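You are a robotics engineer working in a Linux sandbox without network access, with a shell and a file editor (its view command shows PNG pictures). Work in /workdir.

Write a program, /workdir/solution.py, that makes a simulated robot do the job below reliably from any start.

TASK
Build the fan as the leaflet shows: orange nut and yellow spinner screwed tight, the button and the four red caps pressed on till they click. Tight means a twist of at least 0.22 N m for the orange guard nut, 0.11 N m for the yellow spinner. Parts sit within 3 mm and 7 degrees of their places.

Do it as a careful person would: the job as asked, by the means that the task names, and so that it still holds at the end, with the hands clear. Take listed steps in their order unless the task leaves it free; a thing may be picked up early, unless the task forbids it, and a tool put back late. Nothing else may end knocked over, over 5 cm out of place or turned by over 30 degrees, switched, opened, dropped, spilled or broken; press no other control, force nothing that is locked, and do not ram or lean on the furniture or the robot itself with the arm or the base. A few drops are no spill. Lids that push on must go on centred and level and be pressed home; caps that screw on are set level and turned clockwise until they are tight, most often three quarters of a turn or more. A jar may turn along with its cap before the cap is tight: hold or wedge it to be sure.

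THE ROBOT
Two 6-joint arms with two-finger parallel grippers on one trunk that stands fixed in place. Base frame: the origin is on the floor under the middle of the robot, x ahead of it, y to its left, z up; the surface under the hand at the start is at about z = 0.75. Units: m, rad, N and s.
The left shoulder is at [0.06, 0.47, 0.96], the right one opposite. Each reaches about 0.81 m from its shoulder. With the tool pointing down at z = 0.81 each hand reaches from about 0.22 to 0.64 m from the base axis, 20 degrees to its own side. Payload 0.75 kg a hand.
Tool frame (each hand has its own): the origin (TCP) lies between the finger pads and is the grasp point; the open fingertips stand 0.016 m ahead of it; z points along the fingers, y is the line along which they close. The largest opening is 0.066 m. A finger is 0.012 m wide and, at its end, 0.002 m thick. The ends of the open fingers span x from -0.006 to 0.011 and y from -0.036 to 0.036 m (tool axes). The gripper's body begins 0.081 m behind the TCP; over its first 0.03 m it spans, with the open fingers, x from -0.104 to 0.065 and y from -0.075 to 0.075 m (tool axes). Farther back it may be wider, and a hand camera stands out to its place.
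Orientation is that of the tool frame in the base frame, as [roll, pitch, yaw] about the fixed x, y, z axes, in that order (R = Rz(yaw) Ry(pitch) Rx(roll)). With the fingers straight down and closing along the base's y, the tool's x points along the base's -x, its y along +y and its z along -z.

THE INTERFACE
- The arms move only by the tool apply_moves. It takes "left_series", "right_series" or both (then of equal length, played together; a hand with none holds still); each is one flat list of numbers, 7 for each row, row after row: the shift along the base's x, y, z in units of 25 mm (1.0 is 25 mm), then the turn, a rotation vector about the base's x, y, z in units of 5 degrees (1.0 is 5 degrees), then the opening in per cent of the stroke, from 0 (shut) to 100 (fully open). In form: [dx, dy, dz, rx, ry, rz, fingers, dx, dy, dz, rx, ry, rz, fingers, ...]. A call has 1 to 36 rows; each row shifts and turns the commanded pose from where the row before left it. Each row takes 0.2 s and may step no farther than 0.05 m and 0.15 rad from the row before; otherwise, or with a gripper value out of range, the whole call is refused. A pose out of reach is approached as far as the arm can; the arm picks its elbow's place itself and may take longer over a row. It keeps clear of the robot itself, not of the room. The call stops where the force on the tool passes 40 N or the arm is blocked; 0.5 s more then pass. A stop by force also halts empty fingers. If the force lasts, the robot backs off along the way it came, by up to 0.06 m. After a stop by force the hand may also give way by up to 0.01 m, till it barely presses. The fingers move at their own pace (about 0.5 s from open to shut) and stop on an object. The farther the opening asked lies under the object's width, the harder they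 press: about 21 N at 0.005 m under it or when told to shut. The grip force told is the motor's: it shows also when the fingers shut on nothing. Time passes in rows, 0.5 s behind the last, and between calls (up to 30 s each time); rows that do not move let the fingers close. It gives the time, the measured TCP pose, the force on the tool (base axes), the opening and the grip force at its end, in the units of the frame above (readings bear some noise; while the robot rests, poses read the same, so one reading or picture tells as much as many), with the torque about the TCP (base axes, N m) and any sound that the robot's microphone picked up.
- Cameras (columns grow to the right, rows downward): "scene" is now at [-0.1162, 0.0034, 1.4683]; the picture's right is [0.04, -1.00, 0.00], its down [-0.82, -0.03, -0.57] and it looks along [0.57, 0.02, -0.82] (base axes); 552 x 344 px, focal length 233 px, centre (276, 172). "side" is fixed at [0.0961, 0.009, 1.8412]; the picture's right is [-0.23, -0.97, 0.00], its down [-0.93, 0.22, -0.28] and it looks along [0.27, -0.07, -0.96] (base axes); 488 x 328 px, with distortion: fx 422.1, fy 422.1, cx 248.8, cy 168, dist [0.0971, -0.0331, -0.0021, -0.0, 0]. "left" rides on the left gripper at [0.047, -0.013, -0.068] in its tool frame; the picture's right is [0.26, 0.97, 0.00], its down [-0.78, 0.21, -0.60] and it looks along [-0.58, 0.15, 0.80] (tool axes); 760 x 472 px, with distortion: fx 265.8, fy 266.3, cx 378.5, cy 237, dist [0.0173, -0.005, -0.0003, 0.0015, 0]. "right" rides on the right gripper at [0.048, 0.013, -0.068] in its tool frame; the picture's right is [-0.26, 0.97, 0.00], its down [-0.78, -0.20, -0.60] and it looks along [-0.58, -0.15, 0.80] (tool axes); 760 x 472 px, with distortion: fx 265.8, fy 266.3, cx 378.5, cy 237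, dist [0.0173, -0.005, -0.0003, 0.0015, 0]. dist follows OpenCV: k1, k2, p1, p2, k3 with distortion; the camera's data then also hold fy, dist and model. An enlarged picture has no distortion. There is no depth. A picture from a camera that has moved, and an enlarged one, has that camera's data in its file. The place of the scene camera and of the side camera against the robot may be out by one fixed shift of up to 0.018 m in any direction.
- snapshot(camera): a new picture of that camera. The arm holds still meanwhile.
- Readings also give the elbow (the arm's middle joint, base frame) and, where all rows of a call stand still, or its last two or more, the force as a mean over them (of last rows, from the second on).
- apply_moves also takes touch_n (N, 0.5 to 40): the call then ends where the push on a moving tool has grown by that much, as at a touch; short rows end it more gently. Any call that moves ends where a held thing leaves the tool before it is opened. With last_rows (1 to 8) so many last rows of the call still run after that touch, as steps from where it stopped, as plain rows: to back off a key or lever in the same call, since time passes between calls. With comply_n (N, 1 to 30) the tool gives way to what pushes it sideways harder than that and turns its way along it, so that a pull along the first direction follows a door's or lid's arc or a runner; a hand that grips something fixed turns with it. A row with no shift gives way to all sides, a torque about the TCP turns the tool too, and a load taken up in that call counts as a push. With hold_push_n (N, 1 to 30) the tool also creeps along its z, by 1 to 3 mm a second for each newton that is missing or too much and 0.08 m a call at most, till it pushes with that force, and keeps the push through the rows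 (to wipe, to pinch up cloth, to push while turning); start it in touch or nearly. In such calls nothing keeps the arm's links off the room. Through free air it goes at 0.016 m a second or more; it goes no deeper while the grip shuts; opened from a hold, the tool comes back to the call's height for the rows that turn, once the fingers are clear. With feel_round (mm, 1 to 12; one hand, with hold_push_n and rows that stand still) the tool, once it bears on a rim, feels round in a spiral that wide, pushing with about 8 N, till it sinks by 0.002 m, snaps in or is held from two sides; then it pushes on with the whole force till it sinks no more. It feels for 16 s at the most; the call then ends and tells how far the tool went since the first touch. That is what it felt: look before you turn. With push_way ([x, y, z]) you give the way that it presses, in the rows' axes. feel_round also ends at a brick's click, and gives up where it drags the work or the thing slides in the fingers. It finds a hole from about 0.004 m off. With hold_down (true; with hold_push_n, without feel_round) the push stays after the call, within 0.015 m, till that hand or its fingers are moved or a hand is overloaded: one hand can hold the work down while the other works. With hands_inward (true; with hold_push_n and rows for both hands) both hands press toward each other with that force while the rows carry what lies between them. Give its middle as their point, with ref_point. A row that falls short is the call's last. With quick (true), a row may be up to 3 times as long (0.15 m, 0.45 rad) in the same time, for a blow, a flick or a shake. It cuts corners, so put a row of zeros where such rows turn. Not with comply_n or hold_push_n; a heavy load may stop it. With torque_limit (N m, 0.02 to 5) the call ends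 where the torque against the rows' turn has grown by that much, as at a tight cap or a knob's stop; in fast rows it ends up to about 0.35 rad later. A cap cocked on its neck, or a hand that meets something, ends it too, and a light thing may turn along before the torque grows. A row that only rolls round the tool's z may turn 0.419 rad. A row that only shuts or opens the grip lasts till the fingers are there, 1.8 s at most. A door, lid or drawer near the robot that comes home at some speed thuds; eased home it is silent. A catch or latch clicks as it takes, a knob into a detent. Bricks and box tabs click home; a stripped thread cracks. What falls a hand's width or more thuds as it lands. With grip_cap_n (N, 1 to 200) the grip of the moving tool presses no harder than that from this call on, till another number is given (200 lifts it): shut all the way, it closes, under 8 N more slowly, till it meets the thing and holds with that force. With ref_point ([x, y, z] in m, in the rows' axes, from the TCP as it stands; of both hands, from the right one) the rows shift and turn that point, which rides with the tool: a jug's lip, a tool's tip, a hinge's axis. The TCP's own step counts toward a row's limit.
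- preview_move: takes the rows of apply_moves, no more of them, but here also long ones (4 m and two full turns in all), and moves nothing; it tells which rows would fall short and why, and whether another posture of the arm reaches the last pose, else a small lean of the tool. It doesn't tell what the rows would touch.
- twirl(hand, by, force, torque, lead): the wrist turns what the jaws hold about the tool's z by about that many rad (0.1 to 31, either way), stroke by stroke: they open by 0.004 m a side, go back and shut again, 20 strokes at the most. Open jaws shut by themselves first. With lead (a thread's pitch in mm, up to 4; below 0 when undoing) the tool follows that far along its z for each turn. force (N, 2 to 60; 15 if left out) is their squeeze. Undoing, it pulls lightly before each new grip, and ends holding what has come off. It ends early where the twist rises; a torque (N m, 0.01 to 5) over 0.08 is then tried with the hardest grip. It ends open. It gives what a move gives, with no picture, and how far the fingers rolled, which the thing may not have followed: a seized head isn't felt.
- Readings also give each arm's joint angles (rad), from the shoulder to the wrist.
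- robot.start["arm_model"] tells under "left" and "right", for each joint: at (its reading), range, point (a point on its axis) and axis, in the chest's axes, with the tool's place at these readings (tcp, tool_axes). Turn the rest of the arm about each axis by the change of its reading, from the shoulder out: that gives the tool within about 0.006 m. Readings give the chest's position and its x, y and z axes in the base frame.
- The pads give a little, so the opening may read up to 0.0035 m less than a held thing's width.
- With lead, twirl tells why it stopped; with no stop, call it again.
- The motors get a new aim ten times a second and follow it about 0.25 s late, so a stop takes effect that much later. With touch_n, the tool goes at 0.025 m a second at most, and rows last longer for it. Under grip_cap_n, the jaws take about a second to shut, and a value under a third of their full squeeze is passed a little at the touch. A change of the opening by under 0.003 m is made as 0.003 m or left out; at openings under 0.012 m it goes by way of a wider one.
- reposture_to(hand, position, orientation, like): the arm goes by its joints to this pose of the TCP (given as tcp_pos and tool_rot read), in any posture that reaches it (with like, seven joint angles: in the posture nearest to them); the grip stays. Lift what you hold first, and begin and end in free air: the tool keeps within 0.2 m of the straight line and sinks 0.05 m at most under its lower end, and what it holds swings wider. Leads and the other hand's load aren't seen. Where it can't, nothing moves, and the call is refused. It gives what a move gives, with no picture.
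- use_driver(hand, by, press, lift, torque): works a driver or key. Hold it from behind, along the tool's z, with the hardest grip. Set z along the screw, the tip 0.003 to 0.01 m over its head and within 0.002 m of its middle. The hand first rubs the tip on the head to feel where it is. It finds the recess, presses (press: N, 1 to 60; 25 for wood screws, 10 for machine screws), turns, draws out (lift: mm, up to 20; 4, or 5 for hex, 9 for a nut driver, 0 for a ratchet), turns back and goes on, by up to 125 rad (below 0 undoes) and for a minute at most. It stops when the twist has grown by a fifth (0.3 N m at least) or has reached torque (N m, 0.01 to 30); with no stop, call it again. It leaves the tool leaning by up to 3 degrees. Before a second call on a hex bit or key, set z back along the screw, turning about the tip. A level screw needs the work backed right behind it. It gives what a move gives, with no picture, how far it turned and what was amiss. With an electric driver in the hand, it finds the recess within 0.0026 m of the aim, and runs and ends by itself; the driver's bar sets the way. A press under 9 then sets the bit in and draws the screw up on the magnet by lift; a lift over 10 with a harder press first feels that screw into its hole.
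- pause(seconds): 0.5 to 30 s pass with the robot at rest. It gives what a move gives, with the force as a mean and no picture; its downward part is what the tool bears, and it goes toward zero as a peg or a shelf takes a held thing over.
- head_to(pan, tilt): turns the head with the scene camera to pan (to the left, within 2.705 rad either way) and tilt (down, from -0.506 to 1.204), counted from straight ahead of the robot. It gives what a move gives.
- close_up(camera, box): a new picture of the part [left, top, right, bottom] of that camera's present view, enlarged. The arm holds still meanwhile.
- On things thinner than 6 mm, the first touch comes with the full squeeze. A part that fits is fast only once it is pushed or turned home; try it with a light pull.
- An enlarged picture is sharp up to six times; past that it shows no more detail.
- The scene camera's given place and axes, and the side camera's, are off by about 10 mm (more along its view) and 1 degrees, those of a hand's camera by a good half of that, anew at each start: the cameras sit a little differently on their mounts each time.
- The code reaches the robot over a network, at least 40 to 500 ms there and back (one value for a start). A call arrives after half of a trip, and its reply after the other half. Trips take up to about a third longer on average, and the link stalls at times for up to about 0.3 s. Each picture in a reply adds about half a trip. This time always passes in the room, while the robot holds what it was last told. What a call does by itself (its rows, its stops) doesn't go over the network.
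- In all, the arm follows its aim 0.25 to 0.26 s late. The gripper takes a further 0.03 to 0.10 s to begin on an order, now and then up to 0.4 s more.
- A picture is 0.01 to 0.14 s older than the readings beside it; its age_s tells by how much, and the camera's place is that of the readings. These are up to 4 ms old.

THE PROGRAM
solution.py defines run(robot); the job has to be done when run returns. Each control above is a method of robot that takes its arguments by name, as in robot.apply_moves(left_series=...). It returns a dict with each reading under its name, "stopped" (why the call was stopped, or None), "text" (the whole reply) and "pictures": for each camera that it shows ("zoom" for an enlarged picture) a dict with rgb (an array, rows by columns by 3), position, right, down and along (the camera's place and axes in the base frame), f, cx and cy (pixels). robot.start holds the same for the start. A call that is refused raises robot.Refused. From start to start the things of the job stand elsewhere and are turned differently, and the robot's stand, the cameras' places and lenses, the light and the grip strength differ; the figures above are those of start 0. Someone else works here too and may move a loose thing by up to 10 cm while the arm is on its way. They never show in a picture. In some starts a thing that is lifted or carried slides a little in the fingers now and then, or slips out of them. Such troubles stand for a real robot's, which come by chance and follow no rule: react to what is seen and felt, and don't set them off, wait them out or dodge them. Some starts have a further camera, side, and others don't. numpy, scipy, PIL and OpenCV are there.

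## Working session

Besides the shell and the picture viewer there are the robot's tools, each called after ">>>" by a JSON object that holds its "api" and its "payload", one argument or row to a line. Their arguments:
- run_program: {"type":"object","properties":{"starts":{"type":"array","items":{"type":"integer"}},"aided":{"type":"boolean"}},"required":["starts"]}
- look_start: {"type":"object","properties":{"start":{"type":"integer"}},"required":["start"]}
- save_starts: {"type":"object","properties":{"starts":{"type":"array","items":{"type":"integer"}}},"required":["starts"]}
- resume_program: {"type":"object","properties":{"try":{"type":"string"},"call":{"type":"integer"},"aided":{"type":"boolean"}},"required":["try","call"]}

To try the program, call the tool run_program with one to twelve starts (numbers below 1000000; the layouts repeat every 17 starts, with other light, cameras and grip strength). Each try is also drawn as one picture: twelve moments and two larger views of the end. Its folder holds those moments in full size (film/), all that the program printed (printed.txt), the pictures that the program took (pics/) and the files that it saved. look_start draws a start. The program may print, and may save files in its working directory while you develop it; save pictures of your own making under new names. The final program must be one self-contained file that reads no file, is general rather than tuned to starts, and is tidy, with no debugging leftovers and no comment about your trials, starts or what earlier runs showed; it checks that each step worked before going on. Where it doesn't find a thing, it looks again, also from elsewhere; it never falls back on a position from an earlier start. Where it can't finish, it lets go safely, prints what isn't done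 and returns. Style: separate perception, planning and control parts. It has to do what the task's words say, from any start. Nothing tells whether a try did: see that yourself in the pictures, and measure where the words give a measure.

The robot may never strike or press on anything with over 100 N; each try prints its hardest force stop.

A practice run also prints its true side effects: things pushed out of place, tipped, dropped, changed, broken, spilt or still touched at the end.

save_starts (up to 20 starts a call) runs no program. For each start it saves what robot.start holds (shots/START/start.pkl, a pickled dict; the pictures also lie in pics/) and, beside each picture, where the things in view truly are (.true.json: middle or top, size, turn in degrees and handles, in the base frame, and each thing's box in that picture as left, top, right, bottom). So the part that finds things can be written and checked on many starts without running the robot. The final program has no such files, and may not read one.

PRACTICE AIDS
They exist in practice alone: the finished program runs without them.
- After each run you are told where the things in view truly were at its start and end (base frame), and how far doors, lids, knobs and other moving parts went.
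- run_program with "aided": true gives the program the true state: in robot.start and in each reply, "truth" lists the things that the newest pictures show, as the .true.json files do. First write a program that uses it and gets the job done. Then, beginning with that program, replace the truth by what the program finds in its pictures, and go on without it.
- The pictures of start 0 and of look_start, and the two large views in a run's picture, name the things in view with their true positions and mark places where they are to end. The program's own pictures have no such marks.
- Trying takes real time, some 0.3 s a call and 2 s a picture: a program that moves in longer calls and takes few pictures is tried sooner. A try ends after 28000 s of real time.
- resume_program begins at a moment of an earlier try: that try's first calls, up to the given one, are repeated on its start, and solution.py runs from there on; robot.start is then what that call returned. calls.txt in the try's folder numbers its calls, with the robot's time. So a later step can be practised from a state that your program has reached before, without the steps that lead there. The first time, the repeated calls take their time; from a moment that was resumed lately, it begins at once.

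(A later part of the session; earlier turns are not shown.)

```bash
cd /workdir && cat src/f_track.py src/f_unseated.py src/g_calibration.py
```

```text
# ======================================================================================
# Perception: finding the parts and the fan
# ======================================================================================

LEAST_SCORE = {FOOT: 0.35, REAR: 0.2, FRONT: 0.13, GUARDS: 0.13, PROPELLER: 0.45, NUT: 0.22, SPINNER: 0.35,
               BUTTON: 0.25, CAP: 0.35}
LEAST_SHARE = 0.4
LEVEL = np.array([0.4, 0.4, 5]) * DEG       # how far a part that stands on the board may be turned from a guess


def lying_pose(kind):
    """A part on its side over the origin, its top towards x."""
    return pose([-kind.height / 2, 0, kind.radius], rot_y(np.pi / 2))


def middle_of(kind, place):
    return apply(place, kind.height / 2 * UP)


def is_near(kind, place, other, turn):
    """Whether two poses of a part are the same, but for the errors of measuring and for this much of a turn."""
    turned = length(difference(place, other)[3:]) if kind.period else angle_between(place[:3, 2], other[:3, 2])
    return length(middle_of(kind, place) - middle_of(kind, other)) < 10 * MM and turned < turn


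def settled(kind, place):
    """Where a part ends up on the board once it is let go at a pose just over it."""
    if tilt_of(place) < 1:
        return lifted(righted(place), BOARD_TOP - place[2, 3])
    return pose(np.r_[middle_of(kind, place)[:2], BOARD_TOP], rot_z(heading(place[:3, 2]))) @ lying_pose(kind)


def end_for_end(kind, place):
    return place @ pose(kind.height * UP, rot_y(np.pi))


def stances(kind, point, world):
    """The ways in which a small part may rest over a point, likeliest first, as (pose, doubt of the turn) pairs."""
    beyond, doubt = world.beyond_board(point), 6 * MM
    if beyond < doubt:
        yield pose(np.r_[point[:2], BOARD_TOP]), LEVEL * [1, 1, 0.01]
    if beyond > kind.radius - doubt:
        yield pose(np.r_[point[:2], TABLE_TOP]), LEVEL * [1, 1, 0.01]
    if -doubt < beyond < kind.radius + doubt:
        outwards = unit([world.beyond_board(point + 1e-3 * axis) - beyond for axis in np.eye(3)])
        slope = np.arcsin((BOARD_TOP - TABLE_TOP) / (1.4 * kind.radius))
        leaning = pose(rotation=rot(np.cross(UP, outwards) * slope))
        middle = np.r_[point[:2], TABLE_TOP + kind.radius * np.sin(slope) + kind.height / 2 * np.cos(slope)]
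        yield shifted(leaning, middle - middle_of(kind, leaning)), np.array([10, 10, 0.05]) * DEG
    for yaw in np.arange(12) * 30 * DEG:
        yield pose(np.r_[point[:2], world.floor(point)], rot_z(yaw)) @ lying_pose(kind), np.array([2, 2, 15]) * DEG


def settle_small(shot, kind, point, world, others):
    """Fits a small part that was seen over a point, whichever way it rests."""
    best = None
    for rank, (guess, turn) in enumerate(stances(kind, point, world)):
        fit = measure(shot, kind, guess, others, np.array([5, 5, 1]) * MM, turn, 5 * MM)
        fit.share -= 0.04 * (tilt_of(guess) > 1)
        if best is None or fit.share > best.share + 0.02:
            best = fit
        if best.share > 0.93 and rank == 0:
            break
    return best


def hole_contrast(shot, kind, place, height):
    """How much the middle of one end of a knob stands out from the ring around it. A bright one may be a gleam."""
    rings = [np.c_[circle(radius, 16), np.full(16, height)] for radius in (1 * MM, 2.2 * MM, 5 * MM, 6 * MM)]
    rgb = shot.colours(apply(place, np.array(rings)))[0]
    darker = np.log(np.median(rgb[2:].sum(-1)) + 20) - np.log(rgb[:2].sum(-1) + 20)
    return float(np.maximum(darker, -0.4 * darker).mean())


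def right_way_round(shot, kind, place):
    """Turns a knob's pose end for end if the end that faces the camera shows that it is the other one."""
    facing_share = unit(shot.camera[:3, 3] - middle_of(kind, place)) @ place[:3, 2]
    if kind is NUT or abs(facing_share) < 0.3:
        return place
    top_shows = facing_share > 0
    holed = hole_contrast(shot, kind, place, kind.height * top_shows) > 0.2
    return end_for_end(kind, place) if holed == top_shows else place


def fit_candidate(shot, kind, place, world, others):
    """Fits a part at a place that a search has turned up."""
    if kind in SMALL:
        return settle_small(shot, kind, place[:3, 3], world, others)
    astride = world.beyond_board(place[:3, 3]) > -kind.radius and kind is not FOOT
    shift, turn = np.array([5, 5, 3 if astride else 1]) * MM, 4 * DEG if astride else LEVEL
    return measure(shot, kind, place, others, shift, turn, 7 * MM)


def refit(shot, world, part):
    """The best fit for a loose part that should be near its known place; None if nothing like it shows there."""
    kind, others = part.kind, world.without(part).parts
    point = middle_of(kind, part.place)
    floor = np.r_[point[:2], world.floor(point)]
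    yaws = heading(part.place[:3, 0]) + np.arange(-3, 4) * 4 * DEG if kind.period else None
    found = [place for score, place in search(shot, kind, floor, (0.025, 0.025), yaws) if score > LEAST_SCORE[kind]]
    if kind in SMALL:
        found = sorted(found, key=lambda place: length(place[:2, 3] - point[:2])) + [pose(floor)]
    fits = [fit_candidate(shot, kind, place, world, others) for place in found[:1] if not world.is_astray(part)]
    if not fits or fits[0].share < 0.9:
        fits.append(measure(shot, kind, part.place, others, 4 * MM, 5 * DEG, 6 * MM))
        fits[-1].share -= 0.05
    best = max(fits, key=lambda fit: fit.share)
    return best if best.share > LEAST_SHARE + 0.15 * (kind in SMALL) else None


def refind(shot, world, part):
    """The present pose of a loose part, turned like its known one where it looks the same; None if it is gone."""
    fit, kind = refit(shot, world, part), part.kind
    if fit is None or kind not in SMALL:
        return fit and fit.place
    place = fit.place if fit.place[:3, 2] @ part.place[:3, 2] > -0.7 else end_for_end(kind, fit.place)
    if not part.inspected or not is_near(kind, place, part.place, 30 * DEG):
        place = right_way_round(shot, kind, place)
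    return pose(place[:3, 3], rot_between(part.place[:3, 2], place[:3, 2]) @ part.place[:3, :3])


def still_there(shot, world, part):
    fit = measure(shot, part.kind, part.place, world.without(part).parts, 1.5 * MM, 1 * DEG, 4 * MM)
    return fit.share > (0.7 if part.kind in SMALL else 0.35 if part.kind is FRONT else 0.5)


def accounted_for(shot, kind, place, parts):
    """Whether what was found at a place lies within one of these parts, or in line with one as the camera sees it."""
    eye, point = shot.camera[:3, 3], middle_of(kind, place)
    for part in parts:
        middle = middle_of(part.kind, part.place)
        if part.kind is not FOOT and length(middle - point) < 0.7 * max(part.kind.radius, kind.radius) + 6 * MM:
            return True
        if part.kind.paint == kind.paint and length(np.cross(middle - eye, unit(point - eye))) < part.kind.radius + 5 * MM:
            return True
    ray = apply(inverse(shot.camera), point)
    return bool(first_hits(ray[None] / ray[2], shot.bodies(parts))[0][0] < ray[2]) and kind in SMALL


def missing_kinds(world):
    return [kind for kind in (REAR, PROPELLER, FRONT, NUT, SPINNER, CAP, BUTTON)
            for _ in range(sum(s.kind is kind for s in world.steps_left) - sum(p.kind is kind for p in world.loose))]


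def is_other_guard(shot, world, kind, fit):
    """Whether a fit of one guard is rather a view of the other one."""
    other = {REAR: FRONT, FRONT: REAR}.get(kind)
    rival = other and refit(shot, world, Part(other, settled(other, fit.place)))
    return bool(rival) and rival.share > fit.share + 0.05


def find_missing(shot, world, kinds, least=0.5):
    """Adds to the world whichever of its missing parts of these kinds the shot shows."""
    for kind in kinds:
        for score, place in search(shot, kind, world.board[:3, 3], BOARD_HALF + [0.07, 0.14]):
            if kind not in missing_kinds(world) or score < LEAST_SCORE[kind]:
                break
            if not accounted_for(shot, kind, place, world.parts):
                fit = fit_candidate(shot, kind, place, world, world.parts)
                if fit.share > (0.3 if kind is FRONT else least) and not is_other_guard(shot, world, kind, fit):
                    world.loose.append(Part(kind, fit.place))


def as_one(parts):
    """Parts as one kind, in the frame of the first."""
    frame = inverse(parts[0].place)
    return Kind("group", joined(*((part.kind.mesh, frame @ part.place) for part in parts)), parts[0].kind.paint)


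def lug_turn(shot, place, others):
    """The turn about its axis that brings the rear guard's lugs to where a shot shows them."""
    angles = np.arange(720) * 0.5 * DEG
    points = apply(place, np.array([[radius * MM * level(a) + 41 * MM * UP for a in angles] for radius in (96, 99, 102)]))
    rgb, seen = shot.colours(points)
    rays = apply(inverse(shot.camera), points).reshape(-1, 3)
    bodies = shot.bodies([Part(DRUM, place), *others])
    seen &= np.isinf(first_hits(rays / rays[:, 2:], bodies)[0]).reshape(seen.shape)
    votes = (np.minimum(3 * likeness(rgb, GREEN) + likeness(rgb, RED) - 1, 1) * seen).sum(0)
    turns = angles[:180] - np.pi / 4
    off_lug = np.abs((angles - turns[:, None]) % (np.pi / 2) - PIN_ANGLES[0])
    return turns[np.argmax(shortfall(off_lug, 7 * DEG) @ votes - 15 * np.abs(turns))]


def track_fan(shot, world, within, load=()):
    """Brings the fan's pose up to date, which may be this far off. Tells whether the fan was found."""
    anchor = world.on_fan(REAR) or world.foot
    kind = GUARDS if world.on_fan(FRONT) else anchor.kind
    others = [part for part in (*world.parts, *load) if part is not anchor and (kind, part.kind) != (GUARDS, FRONT)]
    guess = righted(anchor.place)
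    guess[2, 3] = BOARD_TOP + (anchor.kind is REAR) * STEPS[1].home[2, 3]
    shift, turn, reach, least = np.array([3, 3, 1]) * MM, LEVEL, 3 * MM, LEAST_SHARE
    if within > 5 * MM:
        turns = min(kind.period / 2, 25 * within if kind is FOOT else 12 * within)
        found = search(shot, kind, guess[:3, 3], (within, within), heading(guess[:3, 0]) + np.arange(-turns, turns, 0.06))
        if not found or found[0][0] < 0.5 * LEAST_SCORE[kind]:
            return False
        guess, reach = found[0][1], 6 * MM
        moved = guess @ inverse(anchor.place)
        others = [Part(part.kind, moved @ part.place) if part in world.fan else part for part in others]
    elif any(part.kind in (REAR, FRONT) for part in load):
        shift, turn, reach, least = np.array([1, 1, 0.7]) * MM, 0.5 * DEG, 2 * MM, 0.25
    shape = as_one([anchor, world.on_fan(FRONT)]) if kind is GUARDS else kind
    fit = measure(shot, shape, guess, others, shift, turn, reach)
    yaw = lug_turn(shot, fit.place, [*world.loose, *load]) if anchor.kind is REAR else 0
    if abs(yaw) > 1 * DEG:
        turned = fit.place @ pose(rotation=rot_z(yaw))
        others = [Part(part.kind, turned @ inverse(guess) @ part.place) if part.kind is CAP and part in world.fan else part
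                  for part in others]
        fit = max(fit, measure(shot, shape, turned, others, shift, turn, reach), key=lambda fit: fit.share)
    if fit.share < least or fit.share * fit.count < 16:
        return False
    world.move_fan(fit.place @ inverse(anchor.place))
    return True


def locate_fan(shot, world, load=()):
    """Tracks the fan in ever wider bounds, in case it has been moved."""
    return any(track_fan(shot, world, within, load) for within in (4 * MM, 25 * MM, 125 * MM))


def seated_pose(shot, world, step, known):
    """The pose of a part that was last known to be about on its seat; None if it does not show there."""
    seat, play, best = world.seat(step), 0.6 if step.kind in SMALL else 2, None
    over = inverse(seat) @ known
    yaws = heading(over[:3, 0]) + np.arange(0, 90 if step.kind is PROPELLER else 1, 6) * DEG
    shift, turn = np.array([play, play, 4]) * MM, np.array([2, 2, 3]) * DEG
    tries = [(seat @ pose(over[2, 3] * UP, rot_z(yaw)), 1, 0) for yaw in yaws]
    for guess, scale, handicap in tries + [(known, 1, 0.1), (known, 2.5, 0.15)] * (step.kind not in SMALL):
        fit = measure(shot, step.kind, guess, world.parts, scale * shift, scale * turn, scale * 4 * MM)
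        best = fit if best is None or fit.share > best.share + handicap else best
        if best.share > 0.8:
            break
    return best.place if best.share > LEAST_SHARE else None


def is_seated(step, error):
    """Whether a part with this pose in the frame of its home is on its seat, though perhaps not yet fastened."""
    tilt, turn = (7 * DEG, np.inf) if step.kind in SMALL or step.kind is PROPELLER else (2.2 * DEG, 4 * DEG)
    return (length(error[:2, 3]) < 3.5 * MM and error[2, 3] < step.rest + 3.5 * MM and tilt_of(error) < tilt
            and abs(heading(error[:3, 0])) < turn)


def held_pose(shot, kind, held, others):
    """A held part's pose in the tool frame; None if it does not show. It may have drooped, slid or tipped there."""
    shift, turn = np.array([3, 0.4, 3]) * MM, np.array([1, 5, 2]) * DEG
    if kind is REAR:
        shift, turn = np.array([5, 2, 8]) * MM, np.array([6, 6, 3]) * DEG
    if kind in SMALL:
        moved = [pose(PAD, rot_y(angle)) @ pose(-PAD) @ held for angle in (-20 * DEG, 20 * DEG)]
    else:
        moved = [inverse(shot.tool) @ lifted(shot.tool @ held, -depth) for depth in (6 * MM, 12 * MM)]
    best = None
    for guess, scale, handicap in [(held, 1, 0), (held, 3, 0.03)] + [(guess, 1.5, 0.1) for guess in moved]:
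        fit = measure(shot, kind, shot.tool @ guess, others, scale * shift, scale * turn, scale * 4 * MM, shot.tool[:3, :3])
        best = fit if best is None or fit.share > best.share + handicap else best
        if best.share > 0.85:
            break
    return inverse(shot.tool) @ best.place if best.share > LEAST_SHARE else None

# ======================================================================================
# Perception: finding a part that has fallen onto something
# ======================================================================================

VOXEL = 5 * MM


def paint_votes(shot, paint, points, parts):
    """How much each of an array of points shows a paint that these known parts do not account for."""
    view, flat = shot.views[0], points.reshape(-1, points.shape[-2], 3)
    known = np.zeros(view.rgb.shape[:2], np.uint8)
    for part in parts:
        mesh = part.kind.mesh
        quads = apply(inverse(shot.camera) @ part.place, mesh.points)[mesh.faces[mesh.paints == paint]]
        for quad in view.project(quads[quads[..., 2].min(1) > 0.02]):
            cv2.fillConvexPoly(known, np.round(quad).astype(np.int32), 1)
    pixels = view.project(apply(inverse(shot.camera), flat)).astype(np.float32)
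    known = cv2.remap(cv2.dilate(known, np.ones((3, 3))), pixels, None, cv2.INTER_NEAREST)
    rgb, seen = shot.colours(flat)
    return (likeness(rgb, paint) * seen * (known == 0)).reshape(points.shape[:-1])


def attitudes(kind, steepest, spacing):
    """Rotations, about evenly spaced, that lean a part by up to an angle."""
    leans = [level(way) * lean for lean in np.arange(0, steepest + 1e-6, spacing)
             for way in np.linspace(0, 2 * np.pi, max(1, round(2 * np.pi * np.sin(lean) / spacing)), endpoint=False)]
    return [rot(lean) @ rot_z(yaw) for lean in leans for yaw in np.arange(0, kind.period or 0.1, 15 * DEG)]


def stray_guesses(shots, world, kind):
    """Rough poses for a part at the place over the board where the shots agree best on its paint."""
    layer = level_grid(np.r_[world.board[:2, 3], TABLE_TOP], BOARD_HALF + 0.1, VOXEL)
    points = layer + np.arange(56)[:, None, None, None] * VOXEL * UP
    votes = np.maximum(sum(paint_votes(shot, kind.paint, points, world.parts) for shot in shots) - 1.5, 0)
    votes *= apply(inverse(world.board), layer)[..., 0] < BOARD_HALF[0] + 0.03
    peak = np.unravel_index(np.argmax(ndimage.gaussian_filter(votes, 0.6 * kind.radius / VOXEL)), votes.shape)
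    if kind in SMALL:
        return [pose(points[peak] - kind.height / 2 * turn[:, 2], turn) for turn in attitudes(kind, 90 * DEG, 30 * DEG)]
    span = int(1.7 * kind.radius / VOXEL)
    window = (slice(None), *(slice(max(0, k - span), k + span) for k in peak[1:]))
    votes, points = votes[window].astype(np.float32), points[window]
    spectrum, cloud, found = fft.rfftn(votes), cloud_of(kind.mesh), []
    for rotation in attitudes(kind, 60 * DEG, 12 * DEG):
        shape = np.zeros_like(votes)
        np.add.at(shape, tuple(np.round(cloud @ rotation.T / VOXEL).astype(int).T[::-1]), 1)
        scores = fft.irfftn(spectrum * fft.rfftn(shape).conj(), votes.shape)
        found.append((scores.max(), pose(points[np.unravel_index(np.argmax(scores), scores.shape)], rotation)))
    return [place for score, place in sorted(found, key=lambda pair: -pair[0])[:8]]


def find_stray(shots, world, kind):
    """The pose of a part that lies on top of something; None unless several shots bear it out."""
    best, best_share = None, 0.35 if kind is FRONT else 0.5
    for place in stray_guesses(shots, world, kind):
        cover, fits = spread(5 * MM, 15 * DEG), []
        for reach, shot in itertools.product((8 * MM, 3 * MM), shots):
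            fits.append(measure_with(shot, kind, place, world.parts, cover, reach))
            if fits[-1].count > 20:
                place, cover = fits[-1].place, fits[-1].cover + spread(1.5 * MM, 2 * DEG)
        shares = sorted(fit.share for fit in fits[len(shots):] if fit.count > 20)
        if len(shares) > 1 and np.mean(shares[-3:]) > best_share:
            best, best_share = place, np.mean(shares[-3:])
    return best

# ======================================================================================
# Perception: where the cameras and the joints truly stand
# ======================================================================================

JOINT_DOUBT = np.array([1.0, 1.0, 1.0, 2.0, 2.0, 2.0]) * DEG
HAND_MOUNT_DOUBT = np.repeat([6 * MM, 0.6 * DEG], 3)
SCENE_MOUNT_DOUBT = np.repeat([20 * MM, 1.2 * DEG], 3)


class Lens:
    """A camera's true place, on a hand's tool or else in the room, and the errors of that arm's readings."""

    def __init__(self, told, chain=None):
        self.told, self.chain = told, chain
        self.errors = np.zeros(12)      # the step from the told mount to the true one; true less read joint angles
        self.doubt = np.r_[HAND_MOUNT_DOUBT if chain else SCENE_MOUNT_DOUBT, JOINT_DOUBT]
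        self.gains = np.ones(3)
        if chain:
            chain.errors = self.errors[6:]

    @property
    def mount(self):
        return nudged(self.told, self.errors[:6])

    def angles(self, view):
        return self.chain.solve(view.told @ inverse(self.told)) + self.chain.errors

    def carrier(self, view):
        """The true pose of what carried the camera when it took a view."""
        return self.chain.forward(self.angles(view)) if self.chain else np.eye(4)

    def shot(self, views, opening=None):
        fingers = [(finger_mesh(opening), inverse(self.mount))] if self.chain else []
        carrier = self.carrier(views[0])
        return Shot(views, carrier @ self.mount, carrier, fingers)

    def slopes(self, view, point):
        """How the errors shift and turn a thing that is seen at a point."""
        carrier, slope = self.carrier(view), np.zeros((6, 12))
        axes = carrier[:3, :3]
        slope[:3, :3] = slope[3:, 3:6] = axes
        slope[:3, 3:6] = np.cross(axes.T, point - (carrier @ self.mount)[:3, 3]).T
        if self.chain:
            slope[:, 6:] = self.chain.jacobian(self.angles(view), apply(inverse(carrier), point))
        return slope


@dataclass
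class Sighting:
    """A fit in a camera's frame: of a part at rest, or of the hand's own fingers if part is None."""
    lens: Lens
    view: View
    fit: Fit
    part: object = None


def sight_fingers(lens, view, opening, first):
    """A sighting of the fingers, which a first look has to seek in a wider range; None if they do not show well."""
    mesh, guess = finger_mesh(opening), inverse(lens.mount)
    offsets = level_grid(np.zeros(3), [8.5 * MM * first] * 2, 8 * MM).reshape(-1, 3)
    fits = [fit_shape([view], mesh, guess, spread(8 * MM, 1 * DEG), (), 6 * MM if first else 3 * MM, shifted(guess, offset))
            for offset in offsets]
    best = max(fits, key=lambda fit: fit.share)
    return Sighting(lens, view, best) if best.share > 0.8 else None


def sight_landmark(lens, shot, part, others, within):
    """A sighting of a large part that may be this far from its known place; None if it does not show well."""
    seen = apply(inverse(shot.camera), part.place[:3, 3])
    if seen[2] < 0.05 or not shot.views[0].inside(shot.views[0].project(seen), 20) or (lens.chain and length(seen) > 0.5):
        return None
    guess = part.place
    if within > 12 * MM:
        found = search(shot, part.kind, np.r_[guess[:2, 3], BOARD_TOP], (within, within),
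                       heading(guess[:3, 0]) + np.arange(-2, 3) * 0.08)
        if not found or found[0][0] < LEAST_SCORE[part.kind]:
            return None
        guess = found[0][1]
    fit = measure(shot, part.kind, guess, others, 20 * MM, 5 * DEG, min(within, 10 * MM))
    good = fit.share > LEAST_SHARE and fit.count > 50
    return Sighting(lens, shot.views[0], fit.moved(inverse(shot.camera)), part) if good else None


def sighting_terms(sighting):
    """How far a sighting puts its thing from where it is thought to be; the slope and covariance of that."""
    lens, view = sighting.lens, sighting.view
    carrier = lens.carrier(view)
    seen = sighting.fit.moved(carrier @ lens.mount)
    slope, distance = lens.slopes(view, seen.place[:3, 3]), length(sighting.fit.place[:3, 3])
    if sighting.part is None:
        slope[:, 6:] = 0
        return difference(seen.place, carrier), slope, seen.cover + spread(0.1 * MM, 1 * DEG)
    cover = seen.cover + spread(0.15 * MM + distance / 1000, 0.2 * DEG)
    ray = seen.place[:3, 3] - (carrier @ lens.mount)[:3, 3]
    cover[:3, :3] += np.outer(ray, ray) / 400 ** 2
    return difference(seen.place, sighting.part.place), slope, cover


def calibrate(lenses, sightings):
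    """Finds the errors of all lenses and the poses of the sighted parts, which stand on the board as a rule."""
    parts = list(dict.fromkeys(s.part for s in sightings if s.part))
    first = dict(zip(lenses + parts, np.cumsum([0] + [12] * len(lenses) + [6] * len(parts))))
    size = 12 * len(lenses) + 6 * len(parts)
    for tolerance in (1e3, 30, 10, 4, 2, 2, 2):
        normal, right = np.eye(size) * 1e-3, np.zeros(size)

        def add(miss, cover, slopes, robust=True):
            slope = np.zeros((len(miss), size))
            for thing, block in slopes.items():
                slope[:, first[thing]:first[thing] + block.shape[1]] = block
            weight = np.linalg.inv(cover)
            if robust:
                weight /= 1 + miss @ weight @ miss / len(miss) / tolerance ** 2
            normal[:] += slope.T @ weight @ slope
            right[:] -= slope.T @ weight @ miss

        for lens in lenses:
            add(lens.errors, np.diag(lens.doubt ** 2), {lens: np.eye(12)}, robust=False)
        for part in parts:
            lean = rotvec(rot_between(UP, part.place[:3, 2]))[:2]
            add(np.r_[part.place[2, 3] - BOARD_TOP, lean], np.diag([0.7 * MM, 0.15 * DEG, 0.15 * DEG]) ** 2,
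                {part: np.eye(6)[2:5]})
        for sighting in sightings:
            miss, slope, cover = sighting_terms(sighting)
            add(miss, cover, {sighting.lens: slope, **({sighting.part: -np.eye(6)} if sighting.part else {})})
        step = np.linalg.solve(normal, right)
        for lens in lenses:
            lens.errors += step[first[lens]:][:12]
        for part in parts:
            part.place = nudged(part.place, step[first[part]:][:6])
```

```bash
cd /workdir && cat src/k_arm.py src/l_crew.py
```

```text
# ======================================================================================
# Control: the arms
# ======================================================================================

READING_NOISE = np.repeat([0.07 * MM, 1.2e-3], 3)
JOINT_NOISE = 0.5e-3
ROW_UNITS = np.repeat([25 * MM, 5 * DEG], 3)
ROW_TIME, MOST_ROWS = 0.2, 36


class Setback(Exception):
    """Something did not go as planned; the caller may look again and retry."""


class Link:
    """Passes calls to the robot, keeps its newest readings and counts the clicks that it hears."""

    def __init__(self, robot):
        self.robot, self.readings, self.clicks = robot, robot.start, 0

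    def call(self, name, **arguments):
        try:
            reply = getattr(self.robot, name)(**arguments)
        except self.robot.Refused as refusal:
            raise Setback(f"{name} was refused: {refusal}") from None
        if "left_tcp_pos" in reply:
            self.readings = reply
        self.clicks += any(sound in str(reply.get("heard")) for sound in ("snap", "click"))
        return reply


class Arm:
    """Moves one hand. Poses given to it and by it are true ones: the readings with their errors taken out."""

    def __init__(self, link, side):
        self.link, self.side = link, side
        self.chain = Chain(link.readings, side)
        self.lens = Lens(inverse(self.read_tool()) @ View(link.readings["pictures"][side]).told, self.chain)
        self.fingers = self.opening
        self.lose_aim()

    def reading(self, name):
        return self.link.readings[f"{self.side}_{name}"]

    def read_tool(self):
        return pose(self.reading("tcp_pos"), Rotation.from_euler("xyz", self.reading("tool_rot")).as_matrix())

    def read_angles(self):
        """The joint readings, made finer by the tool's readings."""
        coarse = self.chain.signs * np.array(self.reading("joint angles"))[Chain.MOVING]
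        slope = self.chain.jacobian(coarse) / READING_NOISE[:, None]
        miss = difference(self.read_tool(), self.chain.forward(coarse)) / READING_NOISE
        return coarse + np.linalg.solve(slope.T @ slope + np.eye(6) / JOINT_NOISE ** 2, slope.T @ miss)

    @property
    def angles(self):
        return self.read_angles() + self.chain.errors

    @property
    def tool(self):
        return self.chain.forward(self.angles)

    @property
    def opening(self):
        return self.reading("opening")

    @property
    def twist(self):
        """The torque against a clockwise turn of the hand, with the wrist's friction in it."""
        return -float(self.read_tool()[:3, 2] @ self.reading("torque"))

    def resistance(self, way):
        """The force against a move along a way, with the joints' friction in it."""
        return -float(way @ self.reading("ft_force"))

    @property
    def drift(self):
        """How far the hand will stray outwards on its way down, until the elbow has overcome its friction."""
        torque = -self.chain.jacobian(self.angles, -self.chain.hand * UP)[:3, 2] @ self.reading("ft_force")
        return np.clip(1.5 - 1.4 * torque, 0, 3.5) * MM * level(self.angles[0])

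    def lose_aim(self):
        """Falls back on an estimate of the aimed pose, which the robot has set by itself."""
        self.lead = np.zeros(6)         # how far each joint's aim is ahead to overcome friction
        self.sag = self.chain.sag(self.angles)
        self.aim, self.aim_known = self.chain.forward(self.read_angles() + self.sag), False

    def learn_aim(self):
        """Sets the aimed pose outright, so that it is known exactly."""
        if not self.aim_known:
            with contextlib.suppress(Setback):
                self.link.call("reposture_to", hand=self.side, position=self.aim[:3, 3].tolist(),
                               orientation=Rotation.from_matrix(self.aim[:3, :3]).as_euler("xyz").tolist(),
                               like=list(self.reading("joint angles")))
                self.aim_known = True

    def play(self, steps, **options):
        percent = float(np.clip(100 * self.fingers / FULL_OPENING, 0, 100))
        series = [float(x) for step in steps for x in (*(step / ROW_UNITS), percent)]
        return self.link.call("apply_moves", **{self.side + "_series": series}, **options)

    def send(self, steps, **options):
        """Plays steps of the aimed pose, one to a row."""
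        reply = self.play(steps, **options)
        for step in steps:
            self.aim = nudged(self.aim, step)
        stopped = reply["stopped"] or ("out of reach" if "out of reach" in reply["text"] and np.any(steps) else None)
        if stopped:
            self.chain.failed.append(self.chain.forward(self.chain.solve(self.aim) + self.chain.errors - self.sag))
            self.lose_aim()
            raise Setback(f"the {self.side} arm stopped: {stopped}")

    def push(self, force, seconds=1.6, **options):
        """Goes straight down until the hand bears on something with a force."""
        self.play([np.zeros(6)] * round(seconds / ROW_TIME), hold_push_n=force, push_way=(-UP).tolist(), **options)
        self.lose_aim()

    def feel_in(self, force, radius=4 * MM):
        """Goes down onto a rim, feels round for the way in and then pushes on with a force."""
        self.push(force, 2 * ROW_TIME, feel_round=radius / MM)

    def shift_aim(self, step):
        count = int(np.ceil(max(length(step[:3]) / 0.01, length(step[3:]) / 0.05, 1e-3)))
        self.send([step / count] * count)

    def take_up(self, change, angles):
        slack = self.chain.slack(angles)
        self.lead = np.clip(self.lead + change, -slack, slack)

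    def follow(self, path):
        """Runs through joint angles, one set to a row, leading each joint by its friction."""
        for first in range(0, len(path), MOST_ROWS):
            previous, aims = self.angles, [self.chain.solve(self.aim)]
            self.sag = aims[0] - self.read_angles() - self.lead
            for angles in map(self.chain.confined, path[first:first + MOST_ROWS]):
                self.take_up(4 * (angles - previous), angles)
                self.sag = self.sag + self.chain.sag(angles) - self.chain.sag(previous)
                aims.append(angles - self.chain.errors + self.sag + self.lead)
                previous = angles
            poses = [self.chain.forward(aim) for aim in aims]
            self.send([difference(b, a) for a, b in zip(poses, poses[1:])])

    def move(self, target, speed=0.5):
        self.follow(line(self.chain, self.angles, target, speed))

    def roll_steps(self, angle):
        count = int(np.ceil(abs(angle) / 0.4))
        return [np.r_[0, 0, 0, self.aim[:3, 2] * angle / count]] * count

    def roll(self, angle):
        """Turns the last joint alone."""
        self.send(self.roll_steps(angle))

    def spin(self, angle, torque):
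        """Rolls until the twist has grown by a torque. Tells whether the whole angle was made."""
        if self.play(self.roll_steps(angle), torque_limit=torque)["stopped"]:
            self.lose_aim()
            return False
        self.aim = self.aim @ pose(rotation=rot_z(angle))
        return True

    def nudge(self, step):
        """Shifts the aimed pose by a small step, whatever the hand has reached."""
        before = self.angles
        asked = self.chain.solve(nudged(self.tool, step)) - before
        self.shift_aim(step)
        self.take_up(asked - (self.angles - before), before)

    def miss(self, target, point=np.zeros(3)):
        """How far a point that rides with the tool is from where a target pose would have it."""
        return apply(target, point) - apply(self.tool, point)

    def creep(self, target, point=np.zeros(3), way=-UP, press=10 * MM, onward=False):
        """Steps along a way to a pose, keeping a point that rides with the tool on its line.

        It ends early where the hand bears on something and has fallen behind its aim by press. Gives the distance
        that is left. Turns are kept small, since they move the point unless all joints follow. If the hand is to go
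        onward from there, its drift is allowed for.
        """
        behind, trims = 0.0, 0
        while True:
            tool, miss = self.tool, self.miss(target, point) - onward * self.drift
            here, left = apply(tool, point), miss @ way
            aside, there = miss - left * way, left < 0.8 * MM
            if there and (length(aside) < 1.2 * MM or trims == 3):
                return left
            if behind > np.interp(self.resistance(way), [5.9, 6, 12, 14], [2 * press, press, press, 2 * MM]):
                return left
            forward = 0.0 if there else np.clip(0.6 * left, 1.2 * MM, 4 * MM)
            turn = difference(target, tool)[3:]
            turn = np.clip(turn / 2, -0.35 * DEG, 0.35 * DEG) * (np.abs(turn) > np.array([0.7, 0.7, 0.15]) * DEG)
            turn[:2] *= left > 4 * MM
            self.nudge(np.r_[forward * way + 0.6 * aside - np.cross(turn, here - tool[:3, 3]), turn])
            behind, trims = max(0.0, behind + forward - (apply(self.tool, point) - here) @ way), trims + there

    def approach(self, target, point=np.zeros(3), way=-UP):
        """Comes to a pose along a way, the last part of it in small steps. Gives the distance that is left."""
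        for distance in (36 * MM, 12 * MM):
            if self.miss(target, point) @ way > distance + 6 * MM:
                self.move(shifted(target, -distance * way))
        return self.creep(target, point, way)

    def shuffle(self, axes, reach=6 * MM):
        """Works the aim to and fro along two level axes, so that a part that rests on an edge drops into place."""
        beats = [1, 1, -1, -1, -1, -1, 1, 1]
        self.send([np.r_[axes[:3, k] * beat * reach / 2, 0, 0, 0] for k in (0, 1, 0) for beat in beats])

    def ease(self):
        """Takes the push and the lead off the joints, so that the hand rests where it is."""
        if self.aim_known:
            self.lead = np.zeros(6)
            self.shift_aim(difference(self.chain.forward(self.read_angles() + self.sag), self.aim))
        else:
            self.lose_aim()
            self.learn_aim()

    def open_to(self, opening):
        self.fingers = opening
        self.send([np.zeros(6)] * 2)

    def shut(self):
        self.open_to(0.0)

    def holds(self, kind):
        return -5 * MM < self.opening - GRIPS[kind].width < 3 * MM and self.opening > 1 * MM

# ======================================================================================
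# Control: looking about
# ======================================================================================

HEAD_TILT = 0.96
PARKED = {"left": pose([0.28, 0.5, 1.04], facing(0)), "right": pose([0.28, -0.5, 1.04], facing(0))}
# Views of a landmark: the hand's heading against the arm's, its lean, how far short it stops, and its height.
FOOT_VIEWS = [(0, 0, 0.12, 0.99), (1.3, 0, 0.12, 0.99), (-1.3, 0, 0.12, 0.99), (0, 0.5, 0.14, 0.98)]
GUARD_VIEWS = [(0, 0.4, 0.18, 0.92), (1.3, 0, 0.1, 0.92), (2.5, 0, 0.1, 0.92), (-1.3, 0, 0.1, 0.92),
               (-2.5, 0, 0.1, 0.92)]
FAN_VIEWS = [(0, 0.1, 0.03, 1.03), (1.3, 0.1, 0.03, 1.03), (-1.3, 0.1, 0.03, 1.03)]
SWEEP_VIEWS = [(0, 0.25, 0.14, 1.0), (1.2, 0.1, 0.1, 1.0), (-1.2, 0.1, 0.1, 1.0)]


def viewpoint(chain, point, turn, tilt, short, height):
    yaw = heading(point - chain.shoulder) + turn
    return chain.drawn_in(pose(np.r_[(point - short * level(yaw))[:2], height], facing(yaw, tilt)), 15 * MM)


def around(kind, place, margin=12 * MM):
    """Points that frame a part in a picture."""
    outline = circle(kind.radius + margin, 8)
    return apply(place, np.vstack([np.c_[outline, np.full(8, z)] for z in (-margin, kind.height + margin)]))


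class Crew:
    """The arms and cameras, and what they have found out about the work place."""

    def __init__(self, robot):
        self.link = Link(robot)
        self.arms = {side: Arm(self.link, side) for side in PARKED}
        self.chains = {side: arm.chain for side, arm in self.arms.items()}
        self.scene = self.world = None

    def shoot(self, camera, lens, subjects=(), opening=None):
        """A wide view, and an enlarged one of each set of points."""
        shot = lens.shot([View(self.link.call("snapshot", camera=camera)["pictures"][camera], lens.gains)], opening)
        for points in subjects:
            box = shot.views[0].box_around(apply(inverse(shot.camera), points))
            if box[2] - box[0] < 0.8 * shot.views[0].size[0]:
                shot.views.append(View(self.link.call("close_up", camera=camera, box=box)["pictures"]["zoom"], lens.gains))
        return shot

    def look(self, arm, *subjects):
        return self.shoot(arm.side, arm.lens, subjects, arm.opening)

    def overview(self, board):
        """The whole board as the head sees it, enlarged in three tiles."""
        tile = np.array(list(itertools.product((-0.2, 0.25), (-0.19, 0.19), (0, 0.06))))
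        return self.shoot("scene", self.scene, [apply(board, tile + [0, y, 0]) for y in (0.33, -0.33, 0)])

    def travel(self, arm, target, opening=None, load=None):
        """Takes a hand through free air, while the other one keeps out of the way."""
        for other in self.arms.values():
            if other is not arm and target is not PARKED[arm.side]:
                self.park(other)
        path = plan_route(arm.chain, arm.angles, target, Obstacles(self.world), max(arm.opening, opening or 0), load,
                          1.0 if load is None else 0.7)
        if path is None:
            arm.chain.failed.append(target)
            raise Setback(f"the {arm.side} hand finds no free way")
        arm.fingers = arm.fingers if opening is None else opening
        arm.follow(path)
        arm.learn_aim()

    def park(self, arm):
        if length(arm.miss(PARKED[arm.side])) > 50 * MM:
            self.travel(arm, PARKED[arm.side])

    def try_viewpoint(self, arm, target):
        """Takes an open hand to a viewpoint, if that can be reached safely."""
        if not np.isfinite(arm.chain.strain(target)):
            return False
        if Obstacles(self.world).room(arm.chain, target, FULL_OPENING) < 20 * MM:
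            return False
        self.travel(arm, target, FULL_OPENING)
        return True

    def bring_eye_to(self, part, axis=None):
        """Takes a hand to where its camera has a part before it from close by, and gives that arm."""
        side, tool = plan_viewpoint(self.chains, self.world, part, axis)
        if side is None:
            raise Setback(f"no hand can be brought to have a close look at the {part.kind.name}")
        self.travel(self.arms[side], tool, FULL_OPENING)
        return self.arms[side]

    def eye_on(self, part):
        """An arm whose camera has a part before it from close by; one is taken there if need be."""
        for arm in self.arms.values():
            ahead = apply(inverse(arm.tool @ arm.lens.mount), middle_of(part.kind, part.place))
            if length(ahead) < 0.24 and angle_between(ahead, UP) < 50 * DEG:
                return arm
        return self.bring_eye_to(part)

    def begin(self):
        """Clears the head's view, finds the board and the large parts and learns the errors of cameras and joints."""
        for arm in self.arms.values():
            arm.learn_aim()
            arm.fingers = FULL_OPENING
            arm.follow(arc(arm.chain, arm.angles, PARKED[arm.side], 1.0))
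        for tilt in (HEAD_TILT, HEAD_TILT - 0.1, HEAD_TILT + 0.1):
            shot = self.first_look(tilt)
            if self.world:
                break
        else:
            raise Setback("the board or the fan's foot is nowhere to be seen")
        landmarks = self.world.parts
        sightings = [sight_landmark(self.scene, shot, part, self.world.without(part).loose, 6 * MM) for part in landmarks]
        for arm in self.arms.values():
            self.calibrate_arm(arm, sightings)
        self.world.loose = [part for part in self.world.loose if not self.world.is_astray(part)]

    def first_look(self, tilt):
        self.link.call("head_to", pan=0.0, tilt=tilt)
        wide = View(self.link.call("snapshot", camera="scene")["pictures"]["scene"])
        self.scene = Lens(wide.told)
        self.scene.gains = white_balance(self.scene.shot([wide]), WORK_PLACE, (0.08, 0.25))
        shot = self.shoot("scene", self.scene)
        board = find_board(shot)
        if board is not None:
            shot = self.overview(board)
            feet = search(shot, FOOT, board[:3, 3], BOARD_HALF)
            if feet and feet[0][0] > LEAST_SCORE[FOOT]:
                self.world = World(board, Part(FOOT, feet[0][1]), [])
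                find_missing(shot, self.world, (REAR, PROPELLER, FRONT), 0.3)
        return shot

    def calibrate_arm(self, arm, sightings):
        """Looks at the large parts from several postures, and at the fingers."""
        world, lens = self.world, arm.lens
        lenses = [self.scene] + [other.lens for other in self.arms.values()]
        guard = min(world.loose or [world.foot],
                    key=lambda part: length(part.place[:3, 3] - arm.chain.shoulder) + (part.kind is PROPELLER))
        views = [(world.foot, view) for view in FOOT_VIEWS] + [(guard, view) for view in GUARD_VIEWS]
        fingers = marks = 0
        for landmark, view in views:
            if not self.try_viewpoint(arm, viewpoint(arm.chain, landmark.place[:3, 3], *view)):
                continue
            if not marks:
                lens.gains = lens.gains * white_balance(self.look(arm), world.board[:3, 3], BOARD_HALF - 0.04, world.parts)
            shot = self.look(arm)
            found = [sight_fingers(lens, shot.views[0], arm.opening, fingers < 2)]
            found += [sight_landmark(lens, shot, part, [other for other in world.parts if other is not part],
                                     80 * MM if marks < 2 else 10 * MM if marks < 4 else 5 * MM) for part in world.parts]
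            fingers, marks = fingers + bool(found[0]), marks + any(found[1:])
            sightings += found
            calibrate(lenses, [sighting for sighting in sightings if sighting])
        arm.open_to(30 * MM)
        tips = self.look(arm, apply(arm.tool, level_grid(np.zeros(3), (0.03, 0.03), 0.03).reshape(-1, 3)))
        sightings.append(sight_fingers(lens, tips.views[-1], arm.opening, False))
        calibrate(lenses, [sighting for sighting in sightings if sighting])
        if marks < 3 or not fingers:
            raise Setback(f"the {arm.side} hand's camera does not show the parts and the fingers well enough")

    def survey(self):
        """Finds the board, the fan and the loose parts afresh, from the head and then from the hands. Gives the shots."""
        world = self.world
        for arm in self.arms.values():
            self.park(arm)
        shot = self.overview(world.board)
        board = find_board(shot)
        world.board = world.board if board is None else board
        world.loose = [part for part in world.loose if still_there(shot, world, part)]
        fan_found = track_fan(shot, world, 4 * MM) or track_fan(shot, world, 130 * MM)
        if fan_found and world.fan[-1].kind is REAR:        # no nut holds it on its key yet
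            track_fan(shot, world.up_to(STEPS[1]), 130 * MM, world.fan[-1:])
        find_missing(shot, world, dict.fromkeys(missing_kinds(world)))
        shots = [shot]
        for view, y in itertools.product(SWEEP_VIEWS, (-0.3, -0.1, 0.1, 0.3)):
            if fan_found and not missing_kinds(world):
                break
            arm = self.arms["left" if y > 0 else "right"]
            if self.try_viewpoint(arm, viewpoint(arm.chain, apply(world.board, [0, y, 0]), *view)):
                shots.append(self.look(arm))
                fan_found = fan_found or track_fan(shots[-1], world, 130 * MM)
                find_missing(shots[-1], world, dict.fromkeys(missing_kinds(world)))
        if not fan_found:
            raise Setback("the fan is nowhere to be seen")
        return shots

    def seek_strays(self, shots):
        """Looks down at the fan from all round, and adds to the world the missing parts that lie on top of something."""
        world = self.world
        for arm, view in itertools.product(self.arms.values(), FAN_VIEWS):
            if self.try_viewpoint(arm, viewpoint(arm.chain, world.foot.place[:3, 3], *view)):
                shots.append(self.look(arm))
        for kind in dict.fromkeys(missing_kinds(world)):
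            place = find_stray(shots, world, kind)
            if place is not None:
                world.loose.append(Part(kind, place))
```

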